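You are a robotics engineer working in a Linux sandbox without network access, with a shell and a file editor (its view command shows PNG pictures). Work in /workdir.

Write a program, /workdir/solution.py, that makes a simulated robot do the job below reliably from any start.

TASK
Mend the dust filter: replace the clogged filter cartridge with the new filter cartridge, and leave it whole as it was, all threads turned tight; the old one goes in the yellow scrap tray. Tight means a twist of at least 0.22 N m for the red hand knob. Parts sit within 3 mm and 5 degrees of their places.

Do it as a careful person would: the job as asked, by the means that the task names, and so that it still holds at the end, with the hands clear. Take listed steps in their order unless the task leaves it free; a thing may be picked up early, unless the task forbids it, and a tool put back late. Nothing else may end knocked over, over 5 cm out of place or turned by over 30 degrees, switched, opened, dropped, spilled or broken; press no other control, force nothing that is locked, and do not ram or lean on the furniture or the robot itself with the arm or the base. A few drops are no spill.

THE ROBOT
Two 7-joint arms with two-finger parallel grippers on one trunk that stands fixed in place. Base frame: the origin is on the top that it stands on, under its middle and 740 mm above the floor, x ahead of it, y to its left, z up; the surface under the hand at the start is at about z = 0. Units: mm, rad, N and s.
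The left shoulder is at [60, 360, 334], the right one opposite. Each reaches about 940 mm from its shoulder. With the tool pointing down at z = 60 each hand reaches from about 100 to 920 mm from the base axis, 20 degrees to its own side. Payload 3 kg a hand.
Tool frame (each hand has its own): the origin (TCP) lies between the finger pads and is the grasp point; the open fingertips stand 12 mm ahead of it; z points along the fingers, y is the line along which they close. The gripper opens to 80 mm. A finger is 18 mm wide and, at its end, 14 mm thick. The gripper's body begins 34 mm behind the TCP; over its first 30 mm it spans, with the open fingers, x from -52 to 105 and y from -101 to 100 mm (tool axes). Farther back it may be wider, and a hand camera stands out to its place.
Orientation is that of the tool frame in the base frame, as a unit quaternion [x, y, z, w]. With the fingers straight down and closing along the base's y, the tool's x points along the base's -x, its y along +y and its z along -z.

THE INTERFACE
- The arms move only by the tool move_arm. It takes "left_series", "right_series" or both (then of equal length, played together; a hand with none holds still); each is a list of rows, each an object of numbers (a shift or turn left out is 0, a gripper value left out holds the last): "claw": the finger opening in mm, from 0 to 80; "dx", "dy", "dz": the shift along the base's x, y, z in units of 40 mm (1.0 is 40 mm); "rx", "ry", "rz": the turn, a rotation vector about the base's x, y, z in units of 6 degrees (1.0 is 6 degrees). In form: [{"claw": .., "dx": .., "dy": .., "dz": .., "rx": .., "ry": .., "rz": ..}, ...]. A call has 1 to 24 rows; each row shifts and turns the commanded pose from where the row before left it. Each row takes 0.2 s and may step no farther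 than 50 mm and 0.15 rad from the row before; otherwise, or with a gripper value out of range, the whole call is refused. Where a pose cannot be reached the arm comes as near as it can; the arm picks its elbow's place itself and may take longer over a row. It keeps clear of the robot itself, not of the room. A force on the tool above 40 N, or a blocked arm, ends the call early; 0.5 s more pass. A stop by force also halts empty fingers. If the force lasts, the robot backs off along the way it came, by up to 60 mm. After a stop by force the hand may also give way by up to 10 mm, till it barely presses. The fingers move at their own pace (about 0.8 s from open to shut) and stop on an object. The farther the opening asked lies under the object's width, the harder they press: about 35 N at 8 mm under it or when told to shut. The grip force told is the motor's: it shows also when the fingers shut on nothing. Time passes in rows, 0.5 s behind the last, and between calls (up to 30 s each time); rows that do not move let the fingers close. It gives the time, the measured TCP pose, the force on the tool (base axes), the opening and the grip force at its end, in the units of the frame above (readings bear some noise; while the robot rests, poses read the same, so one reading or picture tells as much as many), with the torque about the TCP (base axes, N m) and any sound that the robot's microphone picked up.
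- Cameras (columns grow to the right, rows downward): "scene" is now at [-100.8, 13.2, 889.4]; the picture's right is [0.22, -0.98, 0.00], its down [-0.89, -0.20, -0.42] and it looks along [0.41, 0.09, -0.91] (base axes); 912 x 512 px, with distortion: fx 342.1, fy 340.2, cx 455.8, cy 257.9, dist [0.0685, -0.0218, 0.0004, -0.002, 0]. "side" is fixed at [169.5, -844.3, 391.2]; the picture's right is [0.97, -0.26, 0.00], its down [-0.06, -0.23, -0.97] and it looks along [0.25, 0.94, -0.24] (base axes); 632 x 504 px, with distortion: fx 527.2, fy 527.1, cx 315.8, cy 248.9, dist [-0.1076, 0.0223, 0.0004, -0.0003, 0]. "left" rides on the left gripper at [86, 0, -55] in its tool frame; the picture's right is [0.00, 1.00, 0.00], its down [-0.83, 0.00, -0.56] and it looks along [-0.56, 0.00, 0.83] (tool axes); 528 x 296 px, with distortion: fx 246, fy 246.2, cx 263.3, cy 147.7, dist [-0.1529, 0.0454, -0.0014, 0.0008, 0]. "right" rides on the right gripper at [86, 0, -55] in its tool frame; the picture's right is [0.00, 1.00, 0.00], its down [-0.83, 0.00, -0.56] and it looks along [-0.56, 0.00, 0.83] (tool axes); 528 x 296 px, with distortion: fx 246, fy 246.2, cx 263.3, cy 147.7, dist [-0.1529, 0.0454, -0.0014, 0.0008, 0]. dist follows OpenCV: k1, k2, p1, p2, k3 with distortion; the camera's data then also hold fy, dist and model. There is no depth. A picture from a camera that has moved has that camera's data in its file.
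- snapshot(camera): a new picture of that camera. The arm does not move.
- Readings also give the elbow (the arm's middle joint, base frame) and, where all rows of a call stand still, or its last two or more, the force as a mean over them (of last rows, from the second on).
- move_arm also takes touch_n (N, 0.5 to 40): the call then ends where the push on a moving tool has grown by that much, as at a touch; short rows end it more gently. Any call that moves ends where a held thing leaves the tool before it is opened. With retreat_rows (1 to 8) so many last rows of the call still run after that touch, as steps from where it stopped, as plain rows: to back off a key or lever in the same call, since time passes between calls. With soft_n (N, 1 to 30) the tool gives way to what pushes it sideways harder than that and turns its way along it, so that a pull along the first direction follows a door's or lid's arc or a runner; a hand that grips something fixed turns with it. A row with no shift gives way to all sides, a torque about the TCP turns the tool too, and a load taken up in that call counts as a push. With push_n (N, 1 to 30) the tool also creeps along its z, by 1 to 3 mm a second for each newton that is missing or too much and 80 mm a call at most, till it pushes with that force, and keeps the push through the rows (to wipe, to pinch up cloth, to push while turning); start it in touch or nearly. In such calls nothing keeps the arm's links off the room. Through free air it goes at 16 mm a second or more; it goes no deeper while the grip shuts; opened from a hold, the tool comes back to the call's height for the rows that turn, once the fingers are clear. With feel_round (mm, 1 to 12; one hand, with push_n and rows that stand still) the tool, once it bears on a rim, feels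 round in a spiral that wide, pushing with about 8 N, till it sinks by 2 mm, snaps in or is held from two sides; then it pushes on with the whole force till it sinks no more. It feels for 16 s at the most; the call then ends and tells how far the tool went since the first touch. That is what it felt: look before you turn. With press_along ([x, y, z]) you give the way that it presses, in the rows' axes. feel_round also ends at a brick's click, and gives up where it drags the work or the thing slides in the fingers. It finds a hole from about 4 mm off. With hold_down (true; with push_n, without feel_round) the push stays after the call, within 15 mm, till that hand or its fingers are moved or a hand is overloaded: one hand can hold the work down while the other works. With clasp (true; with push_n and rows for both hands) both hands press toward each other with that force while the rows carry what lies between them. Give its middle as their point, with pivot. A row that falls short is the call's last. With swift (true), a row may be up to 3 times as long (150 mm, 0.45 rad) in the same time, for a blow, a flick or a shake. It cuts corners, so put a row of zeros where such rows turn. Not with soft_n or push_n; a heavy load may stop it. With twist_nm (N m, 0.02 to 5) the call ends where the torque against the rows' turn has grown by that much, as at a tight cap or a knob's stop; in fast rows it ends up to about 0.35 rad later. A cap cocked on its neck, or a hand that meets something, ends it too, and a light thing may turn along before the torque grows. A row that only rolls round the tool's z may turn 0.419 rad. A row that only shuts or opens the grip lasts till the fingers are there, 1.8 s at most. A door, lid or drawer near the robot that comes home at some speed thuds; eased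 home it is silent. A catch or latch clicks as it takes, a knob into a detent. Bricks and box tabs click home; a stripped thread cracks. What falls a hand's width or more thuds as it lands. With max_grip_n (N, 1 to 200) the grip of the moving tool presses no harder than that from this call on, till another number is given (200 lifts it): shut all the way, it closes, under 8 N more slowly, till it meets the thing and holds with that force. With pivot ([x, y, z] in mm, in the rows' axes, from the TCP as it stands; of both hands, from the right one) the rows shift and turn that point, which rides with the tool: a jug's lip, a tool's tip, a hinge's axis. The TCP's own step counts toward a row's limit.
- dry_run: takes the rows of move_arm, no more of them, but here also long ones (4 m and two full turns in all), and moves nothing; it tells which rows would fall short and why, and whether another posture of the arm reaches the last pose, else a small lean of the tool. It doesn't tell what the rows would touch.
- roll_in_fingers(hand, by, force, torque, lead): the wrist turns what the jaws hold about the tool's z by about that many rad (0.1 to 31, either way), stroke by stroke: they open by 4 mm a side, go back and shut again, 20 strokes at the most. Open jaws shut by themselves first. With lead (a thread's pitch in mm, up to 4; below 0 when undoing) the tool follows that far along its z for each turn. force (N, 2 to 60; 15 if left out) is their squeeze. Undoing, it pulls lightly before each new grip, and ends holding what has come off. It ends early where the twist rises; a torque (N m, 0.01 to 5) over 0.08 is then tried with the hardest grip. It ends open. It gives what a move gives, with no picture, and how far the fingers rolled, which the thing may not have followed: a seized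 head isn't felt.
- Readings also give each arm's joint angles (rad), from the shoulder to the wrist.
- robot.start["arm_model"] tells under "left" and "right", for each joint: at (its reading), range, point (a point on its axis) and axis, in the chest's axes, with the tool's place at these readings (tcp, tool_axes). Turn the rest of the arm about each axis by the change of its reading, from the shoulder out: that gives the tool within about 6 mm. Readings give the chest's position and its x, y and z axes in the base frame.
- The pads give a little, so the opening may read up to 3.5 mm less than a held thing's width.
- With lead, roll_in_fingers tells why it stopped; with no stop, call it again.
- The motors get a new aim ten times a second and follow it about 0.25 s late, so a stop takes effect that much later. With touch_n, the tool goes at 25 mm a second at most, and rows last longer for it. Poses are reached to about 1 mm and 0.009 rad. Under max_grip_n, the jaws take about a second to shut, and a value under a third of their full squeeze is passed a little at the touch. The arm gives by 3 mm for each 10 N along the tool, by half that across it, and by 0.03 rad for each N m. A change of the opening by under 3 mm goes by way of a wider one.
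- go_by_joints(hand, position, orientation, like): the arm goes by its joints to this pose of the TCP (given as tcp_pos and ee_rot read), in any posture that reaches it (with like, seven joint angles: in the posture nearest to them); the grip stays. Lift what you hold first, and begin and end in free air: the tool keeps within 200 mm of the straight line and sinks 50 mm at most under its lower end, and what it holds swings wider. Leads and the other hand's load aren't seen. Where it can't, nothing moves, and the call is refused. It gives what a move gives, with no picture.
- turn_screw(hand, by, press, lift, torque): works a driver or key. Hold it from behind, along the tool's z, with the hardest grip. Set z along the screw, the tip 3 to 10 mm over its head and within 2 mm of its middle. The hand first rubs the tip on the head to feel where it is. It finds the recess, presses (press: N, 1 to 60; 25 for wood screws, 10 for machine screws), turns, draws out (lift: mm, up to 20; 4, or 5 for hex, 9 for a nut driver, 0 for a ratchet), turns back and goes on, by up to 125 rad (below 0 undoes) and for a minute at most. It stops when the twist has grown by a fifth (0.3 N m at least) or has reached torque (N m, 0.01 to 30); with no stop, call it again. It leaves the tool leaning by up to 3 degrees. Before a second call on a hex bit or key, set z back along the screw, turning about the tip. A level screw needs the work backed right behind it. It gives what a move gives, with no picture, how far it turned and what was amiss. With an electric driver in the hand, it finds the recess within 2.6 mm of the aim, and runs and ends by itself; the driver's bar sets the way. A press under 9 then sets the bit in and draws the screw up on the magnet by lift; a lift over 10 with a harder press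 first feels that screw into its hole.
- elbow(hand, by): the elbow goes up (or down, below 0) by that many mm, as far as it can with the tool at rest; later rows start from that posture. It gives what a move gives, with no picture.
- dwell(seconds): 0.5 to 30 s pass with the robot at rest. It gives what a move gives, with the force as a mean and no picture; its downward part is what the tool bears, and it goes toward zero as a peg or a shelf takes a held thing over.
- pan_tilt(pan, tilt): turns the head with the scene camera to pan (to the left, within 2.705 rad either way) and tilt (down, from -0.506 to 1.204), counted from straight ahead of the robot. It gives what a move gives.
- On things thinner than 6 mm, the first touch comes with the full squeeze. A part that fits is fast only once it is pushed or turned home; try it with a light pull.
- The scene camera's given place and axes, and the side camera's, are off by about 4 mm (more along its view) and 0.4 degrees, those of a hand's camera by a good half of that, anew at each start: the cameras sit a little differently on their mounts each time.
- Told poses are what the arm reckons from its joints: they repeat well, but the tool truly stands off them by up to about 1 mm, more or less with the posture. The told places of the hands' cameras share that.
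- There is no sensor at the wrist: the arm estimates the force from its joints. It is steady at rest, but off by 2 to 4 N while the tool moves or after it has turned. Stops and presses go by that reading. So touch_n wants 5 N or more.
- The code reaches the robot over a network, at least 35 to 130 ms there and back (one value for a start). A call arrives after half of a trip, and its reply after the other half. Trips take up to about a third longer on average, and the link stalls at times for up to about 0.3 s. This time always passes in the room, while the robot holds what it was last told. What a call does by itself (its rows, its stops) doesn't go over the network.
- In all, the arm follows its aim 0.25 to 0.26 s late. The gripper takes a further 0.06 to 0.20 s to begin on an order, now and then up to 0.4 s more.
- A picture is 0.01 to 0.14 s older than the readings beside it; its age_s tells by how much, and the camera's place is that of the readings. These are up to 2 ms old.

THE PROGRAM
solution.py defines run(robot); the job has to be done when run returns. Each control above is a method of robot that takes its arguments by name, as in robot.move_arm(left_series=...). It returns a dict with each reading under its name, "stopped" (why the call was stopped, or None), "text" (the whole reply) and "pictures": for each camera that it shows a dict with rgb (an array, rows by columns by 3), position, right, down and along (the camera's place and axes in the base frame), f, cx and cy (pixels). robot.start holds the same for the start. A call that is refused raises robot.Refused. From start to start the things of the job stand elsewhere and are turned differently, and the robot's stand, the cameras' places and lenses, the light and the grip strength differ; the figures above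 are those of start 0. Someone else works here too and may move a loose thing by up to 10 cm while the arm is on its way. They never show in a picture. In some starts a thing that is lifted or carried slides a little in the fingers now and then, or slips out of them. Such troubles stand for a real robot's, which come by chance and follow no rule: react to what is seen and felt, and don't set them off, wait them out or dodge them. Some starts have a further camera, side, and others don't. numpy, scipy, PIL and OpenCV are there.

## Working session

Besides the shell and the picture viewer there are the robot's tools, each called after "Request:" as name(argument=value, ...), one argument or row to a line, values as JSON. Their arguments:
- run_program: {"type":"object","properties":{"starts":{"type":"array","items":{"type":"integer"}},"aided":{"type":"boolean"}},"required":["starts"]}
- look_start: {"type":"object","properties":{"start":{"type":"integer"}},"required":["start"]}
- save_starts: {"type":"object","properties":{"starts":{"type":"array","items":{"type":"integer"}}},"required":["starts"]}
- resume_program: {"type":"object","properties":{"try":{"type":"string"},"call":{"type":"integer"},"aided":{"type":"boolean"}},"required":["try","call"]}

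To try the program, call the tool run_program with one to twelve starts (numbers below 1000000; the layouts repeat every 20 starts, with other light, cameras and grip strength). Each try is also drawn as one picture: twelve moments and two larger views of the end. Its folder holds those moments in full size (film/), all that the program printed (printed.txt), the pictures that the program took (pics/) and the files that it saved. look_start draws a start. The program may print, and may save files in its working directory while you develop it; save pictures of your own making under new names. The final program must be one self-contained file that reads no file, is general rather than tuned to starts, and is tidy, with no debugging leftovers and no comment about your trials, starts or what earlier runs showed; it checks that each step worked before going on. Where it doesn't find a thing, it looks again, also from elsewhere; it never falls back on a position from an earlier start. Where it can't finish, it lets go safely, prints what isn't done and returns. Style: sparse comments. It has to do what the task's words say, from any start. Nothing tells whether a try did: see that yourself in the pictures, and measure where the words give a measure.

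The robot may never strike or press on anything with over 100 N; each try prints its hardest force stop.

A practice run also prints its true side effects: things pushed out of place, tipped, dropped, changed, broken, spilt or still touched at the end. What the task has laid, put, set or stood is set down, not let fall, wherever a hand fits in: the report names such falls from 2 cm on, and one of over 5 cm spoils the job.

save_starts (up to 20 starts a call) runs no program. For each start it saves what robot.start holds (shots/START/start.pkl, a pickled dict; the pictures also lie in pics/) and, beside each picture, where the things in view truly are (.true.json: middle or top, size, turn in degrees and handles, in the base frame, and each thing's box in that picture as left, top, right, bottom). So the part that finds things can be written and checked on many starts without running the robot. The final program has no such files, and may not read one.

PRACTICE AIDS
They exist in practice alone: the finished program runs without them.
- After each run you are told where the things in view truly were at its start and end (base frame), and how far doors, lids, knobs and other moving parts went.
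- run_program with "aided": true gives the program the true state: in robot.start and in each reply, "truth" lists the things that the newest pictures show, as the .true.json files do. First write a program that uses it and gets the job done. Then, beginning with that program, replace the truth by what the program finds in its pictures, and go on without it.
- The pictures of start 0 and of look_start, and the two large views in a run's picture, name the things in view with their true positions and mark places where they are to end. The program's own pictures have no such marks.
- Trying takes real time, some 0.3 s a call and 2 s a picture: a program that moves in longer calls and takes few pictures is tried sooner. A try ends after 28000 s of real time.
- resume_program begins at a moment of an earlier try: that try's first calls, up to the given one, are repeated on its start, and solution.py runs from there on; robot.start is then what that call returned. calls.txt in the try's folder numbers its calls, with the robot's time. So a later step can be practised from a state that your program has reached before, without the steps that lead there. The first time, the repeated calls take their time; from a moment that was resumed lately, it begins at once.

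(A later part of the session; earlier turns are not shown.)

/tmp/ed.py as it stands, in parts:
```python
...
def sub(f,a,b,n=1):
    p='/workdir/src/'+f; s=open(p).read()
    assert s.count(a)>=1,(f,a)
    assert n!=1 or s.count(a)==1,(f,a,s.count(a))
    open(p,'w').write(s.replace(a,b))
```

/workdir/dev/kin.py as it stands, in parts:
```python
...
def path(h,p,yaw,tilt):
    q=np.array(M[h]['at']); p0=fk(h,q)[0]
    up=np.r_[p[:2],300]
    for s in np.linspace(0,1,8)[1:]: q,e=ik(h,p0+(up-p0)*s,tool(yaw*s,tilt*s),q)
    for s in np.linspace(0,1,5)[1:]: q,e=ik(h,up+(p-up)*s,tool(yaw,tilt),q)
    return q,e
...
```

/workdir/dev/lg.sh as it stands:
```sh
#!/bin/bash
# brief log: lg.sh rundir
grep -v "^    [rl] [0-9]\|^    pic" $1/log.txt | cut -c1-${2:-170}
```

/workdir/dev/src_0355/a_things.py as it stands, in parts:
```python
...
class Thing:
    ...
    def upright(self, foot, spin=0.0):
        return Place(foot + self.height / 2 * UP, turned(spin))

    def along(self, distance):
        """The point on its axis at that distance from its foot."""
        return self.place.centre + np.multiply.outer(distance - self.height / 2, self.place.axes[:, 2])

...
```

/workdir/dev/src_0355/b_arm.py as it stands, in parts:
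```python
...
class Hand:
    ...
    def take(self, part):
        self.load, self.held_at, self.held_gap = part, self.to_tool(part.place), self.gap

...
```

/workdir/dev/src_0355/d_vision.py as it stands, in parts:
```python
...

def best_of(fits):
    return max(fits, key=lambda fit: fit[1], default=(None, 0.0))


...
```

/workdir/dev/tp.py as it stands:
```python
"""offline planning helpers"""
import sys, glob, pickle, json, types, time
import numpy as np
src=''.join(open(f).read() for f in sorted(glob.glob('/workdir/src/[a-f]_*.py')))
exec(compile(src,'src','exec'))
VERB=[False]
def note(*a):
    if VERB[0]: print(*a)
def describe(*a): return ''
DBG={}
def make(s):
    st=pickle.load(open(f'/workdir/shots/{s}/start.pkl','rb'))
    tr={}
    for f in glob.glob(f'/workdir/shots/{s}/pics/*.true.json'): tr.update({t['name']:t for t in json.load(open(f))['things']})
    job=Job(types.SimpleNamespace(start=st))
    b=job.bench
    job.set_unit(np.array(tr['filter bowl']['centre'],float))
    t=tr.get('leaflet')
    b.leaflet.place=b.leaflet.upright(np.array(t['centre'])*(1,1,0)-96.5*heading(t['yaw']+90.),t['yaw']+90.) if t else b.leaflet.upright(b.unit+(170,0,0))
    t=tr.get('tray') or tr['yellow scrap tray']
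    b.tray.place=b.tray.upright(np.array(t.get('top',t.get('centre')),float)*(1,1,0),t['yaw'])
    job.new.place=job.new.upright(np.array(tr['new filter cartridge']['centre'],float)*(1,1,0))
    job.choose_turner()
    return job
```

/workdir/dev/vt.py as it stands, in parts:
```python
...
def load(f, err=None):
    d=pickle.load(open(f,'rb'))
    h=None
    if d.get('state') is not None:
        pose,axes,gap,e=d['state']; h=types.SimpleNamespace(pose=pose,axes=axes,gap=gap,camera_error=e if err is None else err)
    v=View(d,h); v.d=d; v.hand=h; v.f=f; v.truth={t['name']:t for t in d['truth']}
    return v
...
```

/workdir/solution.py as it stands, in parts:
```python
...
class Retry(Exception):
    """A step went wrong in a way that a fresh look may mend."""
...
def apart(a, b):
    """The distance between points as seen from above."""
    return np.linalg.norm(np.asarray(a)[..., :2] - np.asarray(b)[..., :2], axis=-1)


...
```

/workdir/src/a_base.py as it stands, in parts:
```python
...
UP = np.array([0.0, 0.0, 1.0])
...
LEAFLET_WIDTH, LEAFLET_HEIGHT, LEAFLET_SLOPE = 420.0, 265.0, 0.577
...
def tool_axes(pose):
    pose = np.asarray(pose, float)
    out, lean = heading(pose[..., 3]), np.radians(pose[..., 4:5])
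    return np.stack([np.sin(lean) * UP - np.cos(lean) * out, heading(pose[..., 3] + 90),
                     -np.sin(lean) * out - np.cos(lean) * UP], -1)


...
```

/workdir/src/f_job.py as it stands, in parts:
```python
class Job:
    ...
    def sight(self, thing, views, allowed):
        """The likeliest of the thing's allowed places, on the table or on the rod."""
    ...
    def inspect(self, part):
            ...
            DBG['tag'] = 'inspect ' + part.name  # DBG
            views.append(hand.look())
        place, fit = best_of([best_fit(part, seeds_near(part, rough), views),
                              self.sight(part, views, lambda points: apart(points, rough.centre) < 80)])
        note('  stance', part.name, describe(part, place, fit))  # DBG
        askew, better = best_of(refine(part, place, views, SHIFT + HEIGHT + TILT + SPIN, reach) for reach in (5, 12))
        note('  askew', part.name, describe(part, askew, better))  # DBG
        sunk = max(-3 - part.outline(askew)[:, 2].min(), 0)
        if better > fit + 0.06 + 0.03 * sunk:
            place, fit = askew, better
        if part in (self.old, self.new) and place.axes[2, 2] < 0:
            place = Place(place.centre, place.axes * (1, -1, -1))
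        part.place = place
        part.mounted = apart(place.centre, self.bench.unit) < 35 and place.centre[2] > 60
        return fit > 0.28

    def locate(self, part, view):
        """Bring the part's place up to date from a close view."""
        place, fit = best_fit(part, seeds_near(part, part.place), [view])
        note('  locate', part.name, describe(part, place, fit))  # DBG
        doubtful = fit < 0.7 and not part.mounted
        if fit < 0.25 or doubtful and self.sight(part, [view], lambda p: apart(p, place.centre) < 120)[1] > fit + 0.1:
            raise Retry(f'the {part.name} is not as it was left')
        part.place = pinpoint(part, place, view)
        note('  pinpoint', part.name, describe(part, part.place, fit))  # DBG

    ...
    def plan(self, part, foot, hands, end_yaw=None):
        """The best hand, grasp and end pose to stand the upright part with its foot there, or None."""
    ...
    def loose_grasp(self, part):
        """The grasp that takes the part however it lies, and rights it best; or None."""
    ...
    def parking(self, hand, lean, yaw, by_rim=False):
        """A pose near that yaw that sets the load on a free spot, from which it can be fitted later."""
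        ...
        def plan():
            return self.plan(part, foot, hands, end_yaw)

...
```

```bash
cd /workdir; for s in 4 11; do echo == $s; grep -n -B4 "RETRY" runs/031_start$s/log.txt | cut -c1-230; done; dev/lg.sh runs/031_start11 150 | sed -n 22,60p
```

```text
== 4
105-    r 176.7 [547.3, -245.9, 82.2, 90.6, -59.9] e [0.1, 0.2, 0.3, 0.6, 0.1] F [-1.1, -1.3, -1.2] T -0.02 g 79.3 q [-0.0, 0.5, -0.0, 2.2, 1.3, 1.1, -2.7]   
106-    r 178.3 [546.0, -246.2, 301.3, 90.2, -59.8] e [-1.2, -0.1, 1.3, 0.2, 0.2] F [-1.0, 0.0, -3.1] T 0.08 g 79.3 q [-0.1, -0.0, -0.0, 2.3, 1.1, 1.3, -2.3]   
107-    r 183.9 [458.3, -192.2, 300.0, -165.1, 62.2] e [0.0, 0.0, 0.0, 0.0, 0.0] F [-2.9, 1.0, -0.6] T -0.38 g 79.3 q [-0.5, -0.8, 1.2, 2.7, 2.6, 0.3, 1.3] {'swing': [-2.2, -0.0, 2.0, -0.3, 1.7, 0.9, -0.9]}  
108-    r 185.5 [457.5, -191.4, 194.8, -164.9, 62.0] e [-0.6, 0.4, 58.8, 0.1, 0.0] F [-2.8, 0.1, -0.6] T -0.34 g 79.3 q [-0.8, -1.1, 1.7, 2.8, 2.9, 0.6, 1.5]   ["right hand out of reach, approached as far as the arm can: row 5 (ro
109:RETRY the right hand did not get through 185.5 24.5
== 11
111-    r 174.9 [597.1, -354.1, 82.1, 90.0, -59.7] e [0.3, 0.3, 0.2, -0.0, 0.3] F [3.1, -0.5, 0.0] T 0.28 g 80.0 q [-0.3, 0.6, 0.0, 2.0, 1.1, 1.2, -2.6]   
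112-    r 176.4 [596.4, -354.4, 300.9, 90.0, -59.4] e [-0.4, 0.0, 0.9, -0.0, 0.6] F [2.7, -1.2, -0.9] T 0.13 g 80.0 q [-0.3, 0.2, 0.0, 2.1, 1.0, 1.4, -2.3]   
113-    r 181.3 [508.3, -300.4, 300.5, -165.0, 62.1] e [0.0, 0.0, 0.0, 0.0, 0.0] F [-1.5, 1.0, -0.2] T -0.16 g 80.0 q [-0.4, -0.5, 0.6, 2.7, 2.5, 0.4, 0.8] {'swing': [-1.8, 0.3, 1.7, -0.3, 1.9, 1.0, -1.3]}  
114-    r 183.8 [508.7, -300.7, 147.4, -165.0, 61.8] e [0.5, -0.4, 11.4, 0.0, -0.2] F [-1.9, 0.7, 1.0] T -0.02 g 80.0 q [-1.4, -0.7, 1.7, 2.8, 2.9, 0.9, 0.8]   ['right hand out of reach, approached as far as the arm can: row 6 (ro
115:RETRY the right hand did not get through 183.8 24.2
--
160-    l 244.1 [362.0, 266.8, 68.2, -77.5, 55.2] e [0.0, 0.0, -0.1, 0.0, 0.0] F [0.1, -0.7, -1.7] T -0.03 g 77.4 q [0.9, 0.4, -0.2, 2.5, -0.6, 1.1, -0.3]   
161-    l 245.2 [362.2, 266.7, 114.0, -77.4, 55.1] e [0.2, -0.1, 0.7, 0.0, -0.1] F [0.4, 0.8, -2.6] T -0.12 g 77.4 q [0.9, 0.2, -0.2, 2.5, -0.6, 1.2, -0.3]   
162-    pic 19 left released clogged cartridge
163-  locate clogged cartridge [361.4, 265.7, 41.5] slant 0 spin 31 fit 0.69 ERR [-1.6, 0.7, 0.0] tilt 0 dspin 10
164:RETRY the clogged cartridge is not as it was left 221.3 245.2
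--
254-    r 340.8 [293.8, -249.1, 126.1, -60.2, 50.1] e [0.1, -0.2, 0.3, 0.2, 0.1] F [-6.9, 2.8, 0.7] T -0.35 g 80.0 q [-0.0, -0.1, 0.0, 2.9, 0.9, 1.1, 0.3]   
255-    pic 32 right inspect bowl
256-  stance bowl [249.4, -127.1, 40.0] slant 90 spin -46 fit 0.52 ERR [0.4, -0.1, -0.5] tilt 90 dspin -22
257-  askew bowl [248.9, -126.9, 38.0] slant 90 spin 56 fit 0.55 ERR [-0.1, 0.1, -2.5] tilt 90 dspin 8
258:RETRY the bowl does not stand upright yet 340.8 300.9
--
331-    r 444.5 [252.4, -355.7, 64.4, 1.7, 54.9] e [-0.4, -0.2, 0.4, 0.0, -0.1] F [1.7, 1.2, 0.1] T 0.17 g 54.9 q [0.0, 0.3, 0.0, 2.7, -0.0, 1.1, -0.0] {'max_grip_n': 200}  
332-    pic 43 right held new cartridge
333-  load new cartridge [252.2, -355.7, 32.9] slant 0 spin 16 fit 0.85 ERR [-0.8, -0.7, -4.6] tilt 0 dspin 27 [-3.4 -0.2  3.1]
334-    r 446.6 [252.6, -355.5, 99.3, 1.8, 54.7] e [-0.2, 0.0, 0.3, 0.1, -0.3] F [1.3, 0.7, 0.3] T -0.01 g 0.0 q [0.0, 0.1, 0.0, 2.7, -0.0, 1.2, -0.0]  stopped in row 2 (right hand): the held thing left the tool; the commanded pos
335:RETRY the new cartridge slipped out of the fingers 446.6 435.6
STEP take the bowl off 148.9
  locate bowl [328.3, -38.4, 94.0] slant 0 spin 21 fit 0.48 ERR [1.3, -0.4, 0.0] tilt 0 dspin -32
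  pinpoint bowl [327.8, -37.9, 94.0] slant 0 spin 21 fit 0.48 ERR [0.8, 0.1, 0.0] tilt 0 dspin -32
  loose bowl 1.0 right [328.0, -38.0, 148.0, -54.0, 30.0] 108 30
  plan clogged cartridge 2.28 ('left', [327.0, -38.0, 104.0, -116.0, 55.0], [362.0, 267.0, 68.0, -77.0, 55.0])
  plan new cartridge 3.58 ('right', [255.0, -355.0, 64.0, 2.0, 55.0], [327.0, -38.0, 104.0, 10.0, 55.0])
  parking bowl 0.81 [147.0, -78.0, 108.0, 43.0, 30.0]
RETRY the right hand did not get through 183.8 24.2
  sighted bowl [312.6, -296.9, 40.0] slant 89 spin -89 fit 0.29 ERR [0.6, 2.1, 1.0] tilt 90 dspin 18
  stance bowl [312.9, -299.4, 40.0] slant 89 spin -90 fit 0.41 ERR [0.9, -0.4, 1.0] tilt 90 dspin 17
  askew bowl [312.5, -298.9, 37.4] slant 89 spin -177 fit 0.44 ERR [0.5, 0.1, -1.6] tilt 90 dspin 2
STEP put the clogged cartridge in the tray 211.9
  plan clogged cartridge 2.28 ('left', [327.0, -38.0, 104.0, -116.0, 55.0], [362.0, 267.0, 68.0, -77.0, 55.0])
  plan clogged cartridge 2.28 ('left', [327.0, -38.0, 104.0, -116.0, 55.0], [362.0, 267.0, 68.0, -77.0, 55.0])
  locate clogged cartridge [326.9, -36.5, 77.5] slant 0 spin -1 fit 0.84 ERR [-0.1, 1.5, 0.0] tilt 0 dspin 16
  pinpoint clogged cartridge [326.9, -36.5, 77.5] slant 0 spin -1 fit 0.84 ERR [-0.1, 1.5, 0.0] tilt 0 dspin 16
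  down clogged cartridge 0.3
  locate clogged cartridge [361.4, 265.7, 41.5] slant 0 spin 31 fit 0.69 ERR [-1.6, 0.7, 0.0] tilt 0 dspin 10
RETRY the clogged cartridge is not as it was left 221.3 245.2
  sighted tray [361.3, 264.6, 17.5] slant 0 spin 59 fit 0.54 ERR [-0.7, 1.6, 0.0] tilt 0 dspin -35
  sighted clogged cartridge [365.0, 271.1, 37.5] slant 0 spin -5 fit 0.39 ERR [2.0, 6.1, -4.0] tilt 0 dspin -26
  stance clogged cartridge [361.5, 266.2, 37.5] slant 0 spin -11 fit 0.62 ERR [-1.5, 1.2, -4.0] tilt 0 dspin -32
  askew clogged cartridge [362.2, 266.1, 38.8] slant 1 spin -8 fit 0.66 ERR [-0.8, 1.1, -2.7] tilt 0 dspin -29
  plan clogged cartridge 1.46 ('left', [361.0, 266.0, 64.0, -77.0, 55.0], [361.0, 265.0, 68.0, -78.0, 55.0])
  plan clogged cartridge 1.46 ('left', [361.0, 266.0, 64.0, -77.0, 55.0], [361.0, 265.0, 68.0, -78.0, 55.0])
  plan clogged cartridge 1.46 ('left', [361.0, 266.0, 64.0, -77.0, 55.0], [361.0, 265.0, 68.0, -78.0, 55.0])
  locate clogged cartridge [361.5, 266.4, 37.5] slant 0 spin 0 fit 0.87 ERR [-1.5, 1.4, -4.0] tilt 0 dspin -20
  pinpoint clogged cartridge [361.5, 266.4, 37.5] slant 0 spin 0 fit 0.87 ERR [-1.5, 1.4, -4.0] tilt 0 dspin -20
  down clogged cartridge -4.0
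  locate clogged cartridge [360.1, 262.3, 41.5] slant 0 spin -16 fit 0.71 ERR [-1.9, 0.3, 0.0] tilt 0 dspin 34
  pinpoint clogged cartridge [360.1, 262.3, 41.5] slant 0 spin -16 fit 0.71 ERR [-1.9, 0.3, 0.0] tilt 0 dspin 34
  tray [361.1, 262.6, 17.5] slant 0 spin 59 fit 0.59 ERR [-0.9, -0.4, 0.0] tilt 0 dspin -35
STEP stand the knob and the bowl ready 295.8
  locate bowl [311.9, -298.9, 40.0] slant 89 spin -90 fit 0.44 ERR [-0.1, 0.1, 1.0] tilt 90 dspin 17
  pinpoint bowl [311.9, -298.9, 40.0] slant 89 spin -90 fit 0.44 ERR [-0.1, 0.1, 1.0] tilt 90 dspin 17
  loose bowl -0.46 right [274.0, -252.0, 44.0, 90.0, 46.0] 7 46
  plan clogged cartridge 1.73 ('left', [360.0, 262.0, 68.0, -78.0, 55.0], [361.0, 263.0, 68.0, -78.0, 55.0])
  plan new cartridge 3.58 ('right', [255.0, -355.0, 64.0, 2.0, 55.0], [327.0, -38.0, 104.0, 10.0, 55.0])
  parking bowl 0.62 [187.0, -138.0, 43.0, 120.0, 46.0]
```

```bash
cd /workdir && cat > /tmp/e7.py <<'EOF'
import sys; sys.path.insert(0,'dev')
from ed import sub
sub('d_vision.py', '''def best_of(fits):''', '''def alike(a, b):
    """Whether two places differ by no more than a camera's error."""
    return np.linalg.norm(a.centre - b.centre) < 7 and a.axes[:, 2] @ b.axes[:, 2] > 0.99


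def best_of(fits):''')
sub('f_job.py', """        if better > fit + 0.06 + 0.03 * sunk:
""", """        if better > fit + 0.06 + 0.03 * sunk and not (place.axes[2, 2] > 0.99 and alike(askew, place)):
""")
sub('f_job.py', """        doubtful = fit < 0.7 and not part.mounted
        if fit < 0.25 or doubtful and self.sight(part, [view], lambda p: apart(p, place.centre) < 120)[1] > fit + 0.1:
            raise Retry(f'the {part.name} is not as it was left')
""", """        rival, better = place, fit
        if fit < 0.7 and not part.mounted:
            rival, better = self.sight(part, [view], lambda points: apart(points, place.centre) < 120)
        if fit < 0.25 or better > fit + 0.1 and not alike(rival, place):
            raise Retry(f'the {part.name} is not as it was left')
""")
EOF
python3 /tmp/e7.py && python3 dev/build.py dev && grep -c inject solution.py
```

```text
2
```

Request:
run_program(
  starts=[75,76,77,78,79,80,81,82,83,84,85,86],
  aided=true,
)

```text
start 75: the program ran to its end; ended at 444 s after 252 calls; force stops 0; side effects: none; picture: runs/032_start75/film.png
truly, at the start (base frame, mm): new filter cartridge middle [322.0, -315.0, 38.0], turned 29.0 degrees; filter bowl middle [327.0, 12.0, 94.0], turned -90.0 degrees; red hand knob middle [327.0, 11.0, 160.0], turned -90.0 degrees; clogged filter cartridge middle [327.0, 12.0, 78.0], turned -90.0 degrees; tray top [379.0, 308.0, 4.0], turned -59.0 degrees; leaflet middle [605.0, 40.0, 133.0], turned -86.0 degrees
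truly, at the end (base frame, mm): new filter cartridge middle [328.0, 12.0, 78.0], turned 54.0 degrees; filter bowl middle [327.0, 13.0, 94.0], turned 27.0 degrees; red hand knob middle [328.0, 13.0, 160.0], turned 58.0 degrees; clogged filter cartridge middle [382.0, 308.0, 42.0], turned -86.0 degrees; tray top [379.0, 308.0, 4.0], turned -59.0 degrees; yellow scrap tray middle [379.0, 308.0, 18.0], turned -59.0 degrees
The knob is tight: it bore 0.54 N m.
The filter is mended.
444.5

start 76: the program ran to its end; ended at 436 s after 251 calls; force stops 0; side effects: none; picture: runs/032_start76/film.png
truly, at the start (base frame, mm): new filter cartridge middle [217.0, -249.0, 38.0], turned 114.0 degrees; filter bowl middle [327.0, 12.0, 94.0], turned -90.0 degrees; red hand knob middle [327.0, 11.0, 160.0], turned -90.0 degrees; clogged filter cartridge middle [327.0, 12.0, 78.0], turned -90.0 degrees; tray top [403.0, 328.0, 4.0], turned -63.0 degrees; leaflet middle [583.0, -78.0, 133.0], turned -98.0 degrees; yellow scrap tray middle [403.0, 328.0, 18.0], turned -63.0 degrees
truly, at the end (base frame, mm): new filter cartridge middle [327.0, 11.0, 78.0], turned 122.0 degrees; filter bowl middle [327.0, 12.0, 94.0], turned -33.0 degrees; red hand knob middle [326.0, 11.0, 160.0], turned -135.0 degrees; clogged filter cartridge middle [403.0, 329.0, 42.0], turned -93.0 degrees; tray top [403.0, 328.0, 4.0], turned -63.0 degrees; yellow scrap tray middle [403.0, 328.0, 18.0], turned -63.0 degrees
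The knob is tight: it bore 0.58 N m.
The filter is mended.
436.4

start 77: the program ran to its end; ended at 466 s after 273 calls; force stops 0; side effects: none; picture: runs/032_start77/film.png
truly, at the start (base frame, mm): new filter cartridge middle [168.0, -252.0, 38.0], turned -56.0 degrees; filter bowl middle [327.0, 12.0, 94.0], turned -90.0 degrees; red hand knob middle [327.0, 11.0, 160.0], turned -90.0 degrees; clogged filter cartridge middle [327.0, 12.0, 78.0], turned -90.0 degrees; tray top [299.0, 294.0, 4.0], turned -96.0 degrees; leaflet middle [587.0, 3.0, 133.0], turned -96.0 degrees; yellow scrap tray middle [299.0, 294.0, 18.0], turned -96.0 degrees
truly, at the end (base frame, mm): new filter cartridge middle [327.0, 13.0, 78.0], turned -60.0 degrees; filter bowl middle [327.0, 12.0, 94.0], turned 11.0 degrees; red hand knob middle [326.0, 11.0, 160.0], turned -128.0 degrees; clogged filter cartridge middle [297.0, 296.0, 42.0], turned -98.0 degrees; tray top [299.0, 294.0, 4.0], turned -96.0 degrees; yellow scrap tray middle [299.0, 294.0, 18.0], turned -96.0 degrees
Trying again: the fingers missed the bowl.
The knob is tight: it bore 0.39 N m.
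The filter is mended.
465.7

start 78: the program ran to its end; ended at 442 s after 262 calls; force stops 0; side effects: none; picture: runs/032_start78/film.png
truly, at the start (base frame, mm): new filter cartridge middle [230.0, -248.0, 38.0], turned -138.0 degrees; filter bowl middle [227.0, -38.0, 94.0], turned -90.0 degrees; red hand knob middle [227.0, -39.0, 160.0], turned -90.0 degrees; clogged filter cartridge middle [227.0, -38.0, 78.0], turned -90.0 degrees; tray top [267.0, 237.0, 4.0], turned -73.0 degrees; leaflet middle [503.0, -57.0, 133.0], turned -87.0 degrees
truly, at the end (base frame, mm): new filter cartridge middle [227.0, -38.0, 78.0], turned -139.0 degrees; filter bowl middle [228.0, -38.0, 94.0], turned -48.0 degrees; red hand knob middle [227.0, -39.0, 160.0], turned -116.0 degrees; clogged filter cartridge middle [268.0, 234.0, 42.0], turned -93.0 degrees; tray top [267.0, 237.0, 4.0], turned -73.0 degrees; yellow scrap tray middle [267.0, 237.0, 18.0], turned -73.0 degrees
The knob is tight: it bore 0.48 N m.
The filter is mended.
442.0

start 79: the program ran to its end; ended at 417 s after 246 calls; force stops 0; side effects: none; picture: runs/032_start79/film.png
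truly, at the start (base frame, mm): new filter cartridge middle [325.0, -250.0, 38.0], turned 69.0 degrees; filter bowl middle [327.0, 12.0, 94.0], turned -90.0 degrees; red hand knob middle [327.0, 11.0, 160.0], turned -90.0 degrees; clogged filter cartridge middle [327.0, 12.0, 78.0], turned -90.0 degrees; tray top [252.0, 228.0, 4.0], turned -76.0 degrees; leaflet middle [617.0, -29.0, 133.0], turned -89.0 degrees; yellow scrap tray middle [252.0, 228.0, 18.0], turned -76.0 degrees
truly, at the end (base frame, mm): new filter cartridge middle [327.0, 13.0, 78.0], turned 81.0 degrees; filter bowl middle [327.0, 13.0, 94.0], turned 47.0 degrees; red hand knob middle [326.0, 11.0, 160.0], turned -131.0 degrees; clogged filter cartridge middle [254.0, 228.0, 42.0], turned -81.0 degrees; tray top [252.0, 228.0, 4.0], turned -76.0 degrees; yellow scrap tray middle [252.0, 228.0, 18.0], turned -76.0 degrees
The knob is tight: it bore 0.56 N m.
The filter is mended.
416.5

start 80: the program ran to its end; ended at 468 s after 261 calls; force stops 0; side effects: none; picture: runs/032_start80/film.png
truly, at the start (base frame, mm): new filter cartridge middle [254.0, -293.0, 38.0], turned -88.0 degrees; filter bowl middle [327.0, 12.0, 94.0], turned -90.0 degrees; red hand knob middle [327.0, 11.0, 160.0], turned -90.0 degrees; clogged filter cartridge middle [327.0, 12.0, 78.0], turned -90.0 degrees; tray top [316.0, 268.0, 4.0], turned -107.0 degrees; leaflet middle [608.0, -29.0, 133.0], turned -91.0 degrees; yellow scrap tray middle [316.0, 268.0, 18.0], turned -107.0 degrees
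truly, at the end (base frame, mm): new filter cartridge middle [328.0, 12.0, 78.0], turned -91.0 degrees; filter bowl middle [327.0, 13.0, 94.0], turned -43.0 degrees; red hand knob middle [326.0, 11.0, 160.0], turned -133.0 degrees; clogged filter cartridge middle [315.0, 269.0, 42.0], turned -77.0 degrees; tray top [316.0, 268.0, 4.0], turned -107.0 degrees; yellow scrap tray middle [316.0, 268.0, 18.0], turned -107.0 degrees
The knob is tight: it bore 0.63 N m.
The filter is mended.
467.6

start 81: the program ran to its end; ended at 462 s after 260 calls; force stops 0; side effects: none; picture: runs/032_start81/film.png
truly, at the start (base frame, mm): new filter cartridge middle [278.0, -199.0, 38.0], turned 142.0 degrees; filter bowl middle [327.0, -88.0, 94.0], turned -90.0 degrees; red hand knob middle [327.0, -89.0, 160.0], turned -90.0 degrees; clogged filter cartridge middle [327.0, -88.0, 78.0], turned -90.0 degrees; tray top [180.0, 151.0, 4.0], turned -62.0 degrees; leaflet middle [600.0, -138.0, 133.0], turned -94.0 degrees
truly, at the end (base frame, mm): new filter cartridge middle [326.0, -88.0, 78.0], turned 175.0 degrees; filter bowl middle [328.0, -88.0, 94.0], turned -43.0 degrees; red hand knob middle [327.0, -89.0, 160.0], turned -103.0 degrees; clogged filter cartridge middle [182.0, 148.0, 42.0], turned -99.0 degrees; tray top [180.0, 151.0, 4.0], turned -62.0 degrees
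Trying again: the bowl slipped out of the fingers.
The knob is tight: it bore 0.45 N m.
The filter is mended.
461.5

start 82: the program ran to its end; ended at 426 s after 248 calls; force stops 0; side effects: none; picture: runs/032_start82/film.png
truly, at the start (base frame, mm): new filter cartridge middle [199.0, -266.0, 38.0], turned 57.0 degrees; filter bowl middle [227.0, -38.0, 94.0], turned -90.0 degrees; red hand knob middle [227.0, -39.0, 160.0], turned -90.0 degrees; clogged filter cartridge middle [227.0, -38.0, 78.0], turned -90.0 degrees; tray top [282.0, 290.0, 4.0], turned -51.0 degrees; leaflet middle [487.0, -158.0, 133.0], turned -87.0 degrees
truly, at the end (base frame, mm): new filter cartridge middle [227.0, -38.0, 78.0], turned 57.0 degrees; filter bowl middle [227.0, -38.0, 94.0], turned -44.0 degrees; red hand knob middle [226.0, -39.0, 160.0], turned -120.0 degrees; clogged filter cartridge middle [279.0, 294.0, 42.0], turned -73.0 degrees; tray top [282.0, 290.0, 4.0], turned -51.0 degrees; yellow scrap tray middle [282.0, 290.0, 18.0], turned -51.0 degrees; leaflet middle [487.0, -158.0, 133.0], turned -87.0 degrees
The knob is tight: it bore 0.51 N m.
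The filter is mended.
425.6

start 83: the program ran to its end; ended at 419 s after 249 calls; force stops 0; side effects: none; picture: runs/032_start83/film.png
truly, at the start (base frame, mm): new filter cartridge middle [193.0, -229.0, 38.0], turned 124.0 degrees; filter bowl middle [277.0, -88.0, 94.0], turned -90.0 degrees; red hand knob middle [277.0, -89.0, 160.0], turned -90.0 degrees; clogged filter cartridge middle [277.0, -88.0, 78.0], turned -90.0 degrees; tray top [139.0, 177.0, 4.0], turned -52.0 degrees; leaflet middle [531.0, -177.0, 133.0], turned -95.0 degrees
truly, at the end (base frame, mm): new filter cartridge middle [277.0, -88.0, 78.0], turned 151.0 degrees; filter bowl middle [277.0, -89.0, 94.0], turned -98.0 degrees; red hand knob middle [276.0, -89.0, 160.0], turned -131.0 degrees; clogged filter cartridge middle [140.0, 178.0, 42.0], turned -139.0 degrees; tray top [139.0, 177.0, 4.0], turned -52.0 degrees; leaflet middle [531.0, -177.0, 133.0], turned -95.0 degrees
The knob is tight: it bore 0.45 N m.
The filter is mended.
419.0

start 84: the program ran to its end; ended at 412 s after 239 calls; force stops 0; side effects: none; picture: runs/032_start84/film.png
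truly, at the start (base frame, mm): new filter cartridge middle [247.0, -203.0, 38.0], turned 90.0 degrees; filter bowl middle [277.0, 12.0, 94.0], turned -90.0 degrees; red hand knob middle [277.0, 11.0, 160.0], turned -90.0 degrees; clogged filter cartridge middle [277.0, 12.0, 78.0], turned -90.0 degrees; tray top [127.0, 155.0, 4.0], turned -95.0 degrees; leaflet middle [550.0, 111.0, 133.0], turned -93.0 degrees
truly, at the end (base frame, mm): new filter cartridge middle [277.0, 12.0, 78.0], turned 94.0 degrees; filter bowl middle [278.0, 12.0, 94.0], turned 3.0 degrees; red hand knob middle [276.0, 12.0, 160.0], turned 164.0 degrees; clogged filter cartridge middle [127.0, 156.0, 42.0], turned -114.0 degrees; tray top [127.0, 155.0, 4.0], turned -95.0 degrees
The knob is tight: it bore 0.64 N m.
The filter is mended.
412.1

start 85: the program ran to its end; ended at 474 s after 276 calls; force stops 0; side effects: none; picture: runs/032_start85/film.png
truly, at the start (base frame, mm): new filter cartridge middle [208.0, -281.0, 38.0], turned 143.0 degrees; filter bowl middle [327.0, -88.0, 94.0], turned -90.0 degrees; red hand knob middle [327.0, -89.0, 160.0], turned -90.0 degrees; clogged filter cartridge middle [327.0, -88.0, 78.0], turned -90.0 degrees; tray top [249.0, 175.0, 4.0], turned -118.0 degrees; leaflet middle [577.0, -199.0, 133.0], turned -91.0 degrees
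truly, at the end (base frame, mm): new filter cartridge middle [328.0, -88.0, 78.0], turned 171.0 degrees; filter bowl middle [328.0, -88.0, 94.0], turned -3.0 degrees; red hand knob middle [326.0, -89.0, 160.0], turned -136.0 degrees; clogged filter cartridge middle [246.0, 175.0, 42.0], turned -116.0 degrees; tray top [249.0, 175.0, 4.0], turned -118.0 degrees; leaflet middle [577.0, -199.0, 133.0], turned -91.0 degrees; yellow scrap tray middle [249.0, 175.0, 18.0], turned -118.0 degrees
Trying again: the fingers missed the bowl.
The knob is tight: it bore 0.56 N m.
The filter is mended.
474.3

start 86: the program ran to its end; ended at 428 s after 249 calls; force stops 0; side effects: none; picture: runs/032_start86/film.png
truly, at the start (base frame, mm): new filter cartridge middle [243.0, -328.0, 38.0], turned -129.0 degrees; filter bowl middle [277.0, -38.0, 94.0], turned -90.0 degrees; red hand knob middle [277.0, -39.0, 160.0], turned -90.0 degrees; clogged filter cartridge middle [277.0, -38.0, 78.0], turned -90.0 degrees; tray top [292.0, 247.0, 4.0], turned -88.0 degrees; leaflet middle [552.0, -62.0, 133.0], turned -91.0 degrees
truly, at the end (base frame, mm): new filter cartridge middle [277.0, -38.0, 78.0], turned -132.0 degrees; filter bowl middle [278.0, -38.0, 94.0], turned -37.0 degrees; red hand knob middle [276.0, -39.0, 160.0], turned -130.0 degrees; clogged filter cartridge middle [292.0, 249.0, 42.0], turned -94.0 degrees; tray top [292.0, 247.0, 4.0], turned -88.0 degrees; yellow scrap tray middle [292.0, 247.0, 18.0], turned -88.0 degrees
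The knob is tight: it bore 0.49 N m.
The filter is mended.
428.0
```

```bash
cd /workdir && for s in 77 85; do dev/lg.sh runs/032_start$s 150 | grep -B4 -A6 RETRY; done; grep "pic" runs/032_start76/log.txt | head -32 | tr '\n' ';'; python3 - <<'EOF'
import pickle, glob, numpy as np
from PIL import Image
ims=[]
for f in sorted(glob.glob('/workdir/runs/032_start76/s*.pkl')):
    d=pickle.load(open(f,'rb'))
    if d['tag'] in ('approach bowl','held bowl','released bowl','approach new cartridge','released new cartridge'): ims.append(np.asarray(d['rgb']))
ims=ims[:6]
while len(ims)<6: ims.append(ims[0]*0)
Image.fromarray(np.vstack([np.hstack(ims[i:i+2]) for i in (0,2,4)])).save('/workdir/v/x.png')
EOF
```

```text
  plan bowl 4.11 ('right', [186.0, -7.0, 108.0, 20.0, 30.0], [326.0, 12.0, 148.0, 24.0, 30.0])
  plan bowl 4.11 ('right', [186.0, -7.0, 108.0, 20.0, 30.0], [326.0, 12.0, 148.0, 24.0, 30.0])
  locate bowl [185.7, -7.3, 54.0] slant 0 spin 98 fit 0.65 ERR [-1.3, -0.3, 0.0] tilt 0 dspin 21
  pinpoint bowl [185.7, -7.3, 54.0] slant 0 spin 98 fit 0.65 ERR [-1.3, -0.3, 0.0] tilt 0 dspin 21
RETRY the fingers missed the bowl 251.8 208.5
  sighted bowl [139.5, 44.5, 54.0] slant 0 spin -16 fit 0.39 ERR [-1.5, -1.5, 0.0] tilt 0 dspin -21
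  stance bowl [140.8, 45.8, 54.0] slant 0 spin 3 fit 0.52 ERR [-0.2, -0.2, 0.0] tilt 0 dspin -1
  askew bowl [141.1, 47.0, 54.0] slant 1 spin 8 fit 0.53 ERR [0.1, 1.0, -0.0] tilt 0 dspin 3
  plan bowl 4.74 ('right', [141.0, 46.0, 108.0, 29.0, 30.0], [326.0, 12.0, 148.0, 34.0, 30.0])
  plan bowl 4.74 ('right', [141.0, 46.0, 108.0, 29.0, 30.0], [326.0, 12.0, 148.0, 34.0, 30.0])
  plan bowl 4.74 ('right', [141.0, 46.0, 108.0, 29.0, 30.0], [326.0, 12.0, 148.0, 34.0, 30.0])
  plan bowl 3.36 ('right', [186.0, -87.0, 108.0, 45.0, 30.0], [327.0, -87.0, 148.0, 46.0, 30.0])
  plan bowl 3.36 ('right', [186.0, -87.0, 108.0, 45.0, 30.0], [327.0, -87.0, 148.0, 46.0, 30.0])
  locate bowl [185.9, -87.6, 54.0] slant 0 spin 84 fit 0.68 ERR [-1.1, -0.6, 0.0] tilt 0 dspin 21
  pinpoint bowl [186.2, -87.3, 54.0] slant 0 spin 84 fit 0.68 ERR [-0.8, -0.3, 0.0] tilt 0 dspin 21
RETRY the fingers missed the bowl 241.7 203.5
  sighted bowl [109.7, -65.9, 54.0] slant 0 spin 13 fit 0.41 ERR [-1.3, -1.9, 0.0] tilt 0 dspin 22
  stance bowl [110.0, -65.4, 54.0] slant 0 spin -20 fit 0.53 ERR [-1.0, -1.4, 0.0] tilt 0 dspin -11
  askew bowl [110.0, -65.6, 55.4] slant 0 spin 1 fit 0.54 ERR [-1.0, -1.6, 1.4] tilt 0 dspin 10
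  plan bowl 2.43 ('right', [110.0, -65.0, 108.0, 10.0, 30.0], [327.0, -87.0, 148.0, 16.0, 30.0])
  plan bowl 2.43 ('right', [110.0, -65.0, 108.0, 10.0, 30.0], [327.0, -87.0, 148.0, 16.0, 30.0])
  plan bowl 2.43 ('right', [110.0, -65.0, 108.0, 10.0, 30.0], [327.0, -87.0, 148.0, 16.0, 30.0])
    pic 1 left survey;    pic 2 right survey;    pic 3 left calib;    pic 4 left calib;    pic 5 left calib;    pic 6 right calib;    pic 7 right calib;    pic 8 right calib;    pic 9 right stroke knob;    pic 10 right stroke knob;    pic 11 right stroke knob;    pic 12 right approach bowl;    pic 13 left approach clogged cartridge;    pic 14 left released clogged cartridge;    pic 15 right approach new cartridge;    pic 16 right held new cartridge;    pic 17 right held new cartridge;    pic 18 right released new cartridge;    pic 19 right approach bowl;    pic 20 right held bowl;    pic 21 right held bowl;    pic 22 right released bowl;    pic 23 right approach knob;    pic 24 right held knob;    pic 25 right held knob;    pic 26 right stroke knob;    pic 27 right stroke knob;    pic 28 right stroke knob;    pic 29 right stroke knob;    pic 30 right stroke knob;    pic 31 right stroke knob;    pic 32 right stroke knob;
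```

View /workdir/v/x.png

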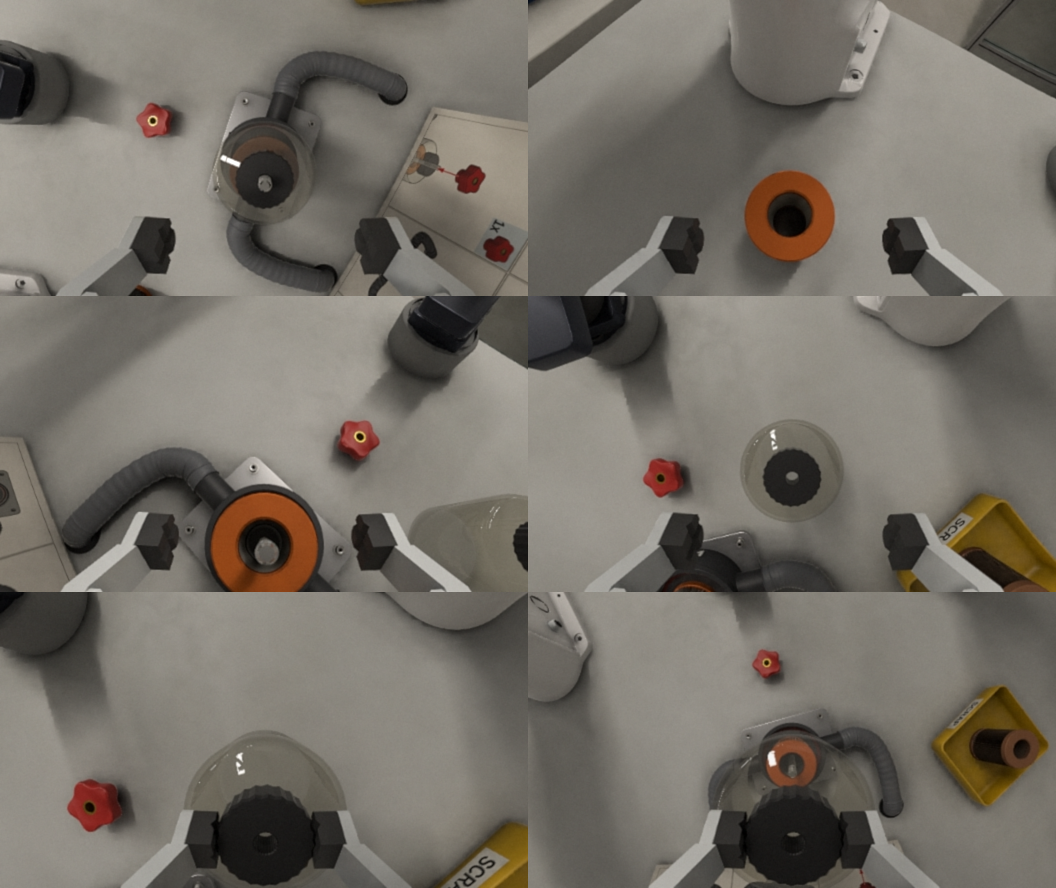

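```bash
cd /workdir && python3 - <<'EOF'
import pickle, glob
for s in (75,76,78,79,80,84):
    out=[]
    for f in sorted(glob.glob(f'runs/032_start{s}/s*.pkl')):
        d=pickle.load(open(f,'rb'))
        t={x['name']:x for x in d['truth']}
        if 'filter bowl' in t:
            y=t['filter bowl']['yaw']
            if not out or out[-1][1]!=y: out.append((f[-7:-4]+' '+d['tag'],y))
    print(s,out)
EOF
```

```text
75 [('001 survey', -90.0), ('013 approach clogged cartridge', 26.0), ('021 held bowl', 27.0)]
76 [('001 survey', -90.0), ('013 approach clogged cartridge', -34.0), ('021 held bowl', -33.0)]
78 [('001 survey', -90.0), ('013 approach clogged cartridge', -108.0), ('021 held bowl', -48.0)]
79 [('001 survey', -90.0), ('013 approach clogged cartridge', 42.0), ('021 held bowl', 46.0), ('022 released bowl', 47.0)]
80 [('001 survey', -90.0), ('013 approach clogged cartridge', -48.0), ('021 held bowl', -44.0), ('022 released bowl', -43.0)]
84 [('001 survey', -90.0), ('013 approach clogged cartridge', 5.0), ('021 held bowl', 3.0)]
```

```bash
cd /workdir && cat > dev/p11.py <<'EOF'
"""bowl off / on planning over the layouts"""
import sys; sys.path.insert(0,'/workdir/dev')
from tp import *
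LOG=[]
def note(*a): LOG.append(a)
import tp; tp.note=note
for s in range(int(sys.argv[1]),int(sys.argv[2])):
    job=make(s); b=job.bench; u=b.unit; b.leaflet_width=LEAFLET_WIDTH; t=time.time()
    def virtual(hand,part,pose):
        hand.aim=pose.copy(); hand.pose=pose.copy(); hand.axes=tool_axes(pose); hand.gap=part.width; hand.take(part)
    def park(hand,part,lean,yaw):
        end=job.parking(hand,lean,yaw); sc=LOG[-1][2]
        part.place=part.upright(end[:3]*(1,1,0)); part.mounted=False; hand.load=None
        return end,sc
    h=job.turner; virtual(h,job.knob,np.r_[u+200*UP,job.stroke_yaw+180,0]); ek,sk=park(h,job.knob,0,job.stroke_yaw+90)
    g=job.loose_grasp(job.bowl); virtual(g.hand,job.bowl,g.pose); eb,sb=park(g.hand,job.bowl,g.end_lean,g.pose[3])
    job.plan(job.old,b.tray.along(4),job.hands); so=LOG[-1][2]
    job.old.place=job.old.upright(b.tray.along(4)); job.old.mounted=False
    job.plan(job.new,u+40*UP,job.hands); sn=LOG[-1][2]
    job.new.place=job.new.upright(u+40*UP); job.new.mounted=True
    p=job.plan(job.bowl,u+40*UP,[job.turner]); sp=LOG[-1][2]
    print(s,'knob',np.round(ek[[0,1,3]]),sk,'pick',g.hand.name[0],round(g.pose[3]),round(g.pose[4]),'park',np.round(eb[[0,1,3]]),sb,'old',so,'new',sn,'refit',round(p[1][3]),round(p[2][3]),sp,'net',round(eb[3]-g.pose[3]+p[2][3]-p[1][3]),'%.0fs'%(time.time()-t),flush=True)
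EOF
(python3 dev/p11.py 0 10 > /tmp/a.txt & python3 dev/p11.py 10 20 > /tmp/b.txt; wait); cat /tmp/a.txt /tmp/b.txt
```

```text
0 knob [207. 112. 183.] 1.03 pick r -72 30 park [187.  -8.  20.] 1.11 old 2.37 new 3.77 refit 20 24 4.09 net 96 1s
1 knob [407. 152.  86.] 0.87 pick r -36 30 park [167. -68.  50.] 0.96 old 2.18 new 2.48 refit 50 46 3.61 net 82 2s
2 knob [187. 142. 106.] 0.79 pick r 0 30 park [127.  62.  51.] 1.15 old 2.35 new 2.81 refit 51 53 4.15 net 53 2s
3 knob [337. 152.  92.] 0.94 pick r 0 30 park [157. -28.  -6.] 0.84 old 1.79 new 2.53 refit 64 61 3.02 net -9 2s
4 knob [ 397. -228.  111.] 0.71 pick r -54 30 park [157. -48.  43.] 0.98 old 1.93 new 3.63 refit 43 40 3.72 net 94 2s
5 knob [207.  12. 188.] 0.86 pick r -36 30 park [187. -88.  45.] 0.87 old 2.04 new 2.87 refit 45 46 3.36 net 82 2s
6 knob [197.  82. -17.] 0.91 pick r -18 30 park [137. -58.  36.] 0.86 old 2.43 new 3.31 refit 36 36 3.27 net 54 2s
7 knob [227.  -8.  -5.] 0.78 pick r -36 30 park [167. -88.  49.] 0.85 old 2.16 new 4.59 refit 59 56 3.3 net 82 2s
8 knob [207.  12.  58.] 0.9 pick r -54 30 park [167. 132. -22.] 1.19 old 2.38 new 3.55 refit -22 -20 3.98 net 34 1s
9 knob [187.  12.  41.] 0.83 pick r -72 30 park [ 207. -108.   60.] 0.89 old 2.31 new 3.68 refit 60 64 3.49 net 136 1s
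10 knob [167. 142. 108.] 0.5 pick r 0 30 park [127.  62.  51.] 1.15 old 2.15 new 1.43 refit 51 53 4.15 net 53 2s
11 knob [207.  62.  -9.] 1.13 pick r -54 30 park [147. -58.  44.] 0.9 old 2.29 new 3.61 refit 44 40 3.47 net 94 2s
12 knob [187.  -8. 120.] 0.72 pick r -36 30 park [ 367. -348.    2.] 1.07 old 2.24 new 1.87 refit 2 6 3.87 net 42 2s
13 knob [207.  12. 178.] 0.86 pick r -36 30 park [187. -88.  45.] 0.87 old 2.08 new 3.06 refit 45 46 3.36 net 82 2s
14 knob [337. 152.  92.] 0.94 pick r 0 30 park [ 357. -348.    2.] 1.02 old 2.1 new 2.3 refit 2 41 3.57 net 41 1s
15 knob [207. 112. 183.] 1.03 pick r -72 30 park [ 187. -108.   43.] 0.82 old 2.34 new 4.56 refit 53 54 3.27 net 116 2s
16 knob [207. 112. 183.] 1.03 pick r -72 30 park [187.  -8.  20.] 1.11 old 2.42 new 3.52 refit 20 24 4.09 net 96 1s
17 knob [207. 112.   3.] 1.03 pick r -72 30 park [187.  -8.  20.] 1.11 old 2.39 new 2.6 refit 20 24 4.09 net 96 1s
18 knob [347. -58. 136.] 0.77 pick r 0 30 park [127. 102. -18.] 1.22 old 2.19 new 3.33 refit -18 43 4.23 net 43 2s
19 knob [187.  12.  41.] 0.83 pick r -72 30 park [ 207. -108.   60.] 0.89 old 2.42 new 4.51 refit 60 64 3.49 net 136 2s
```

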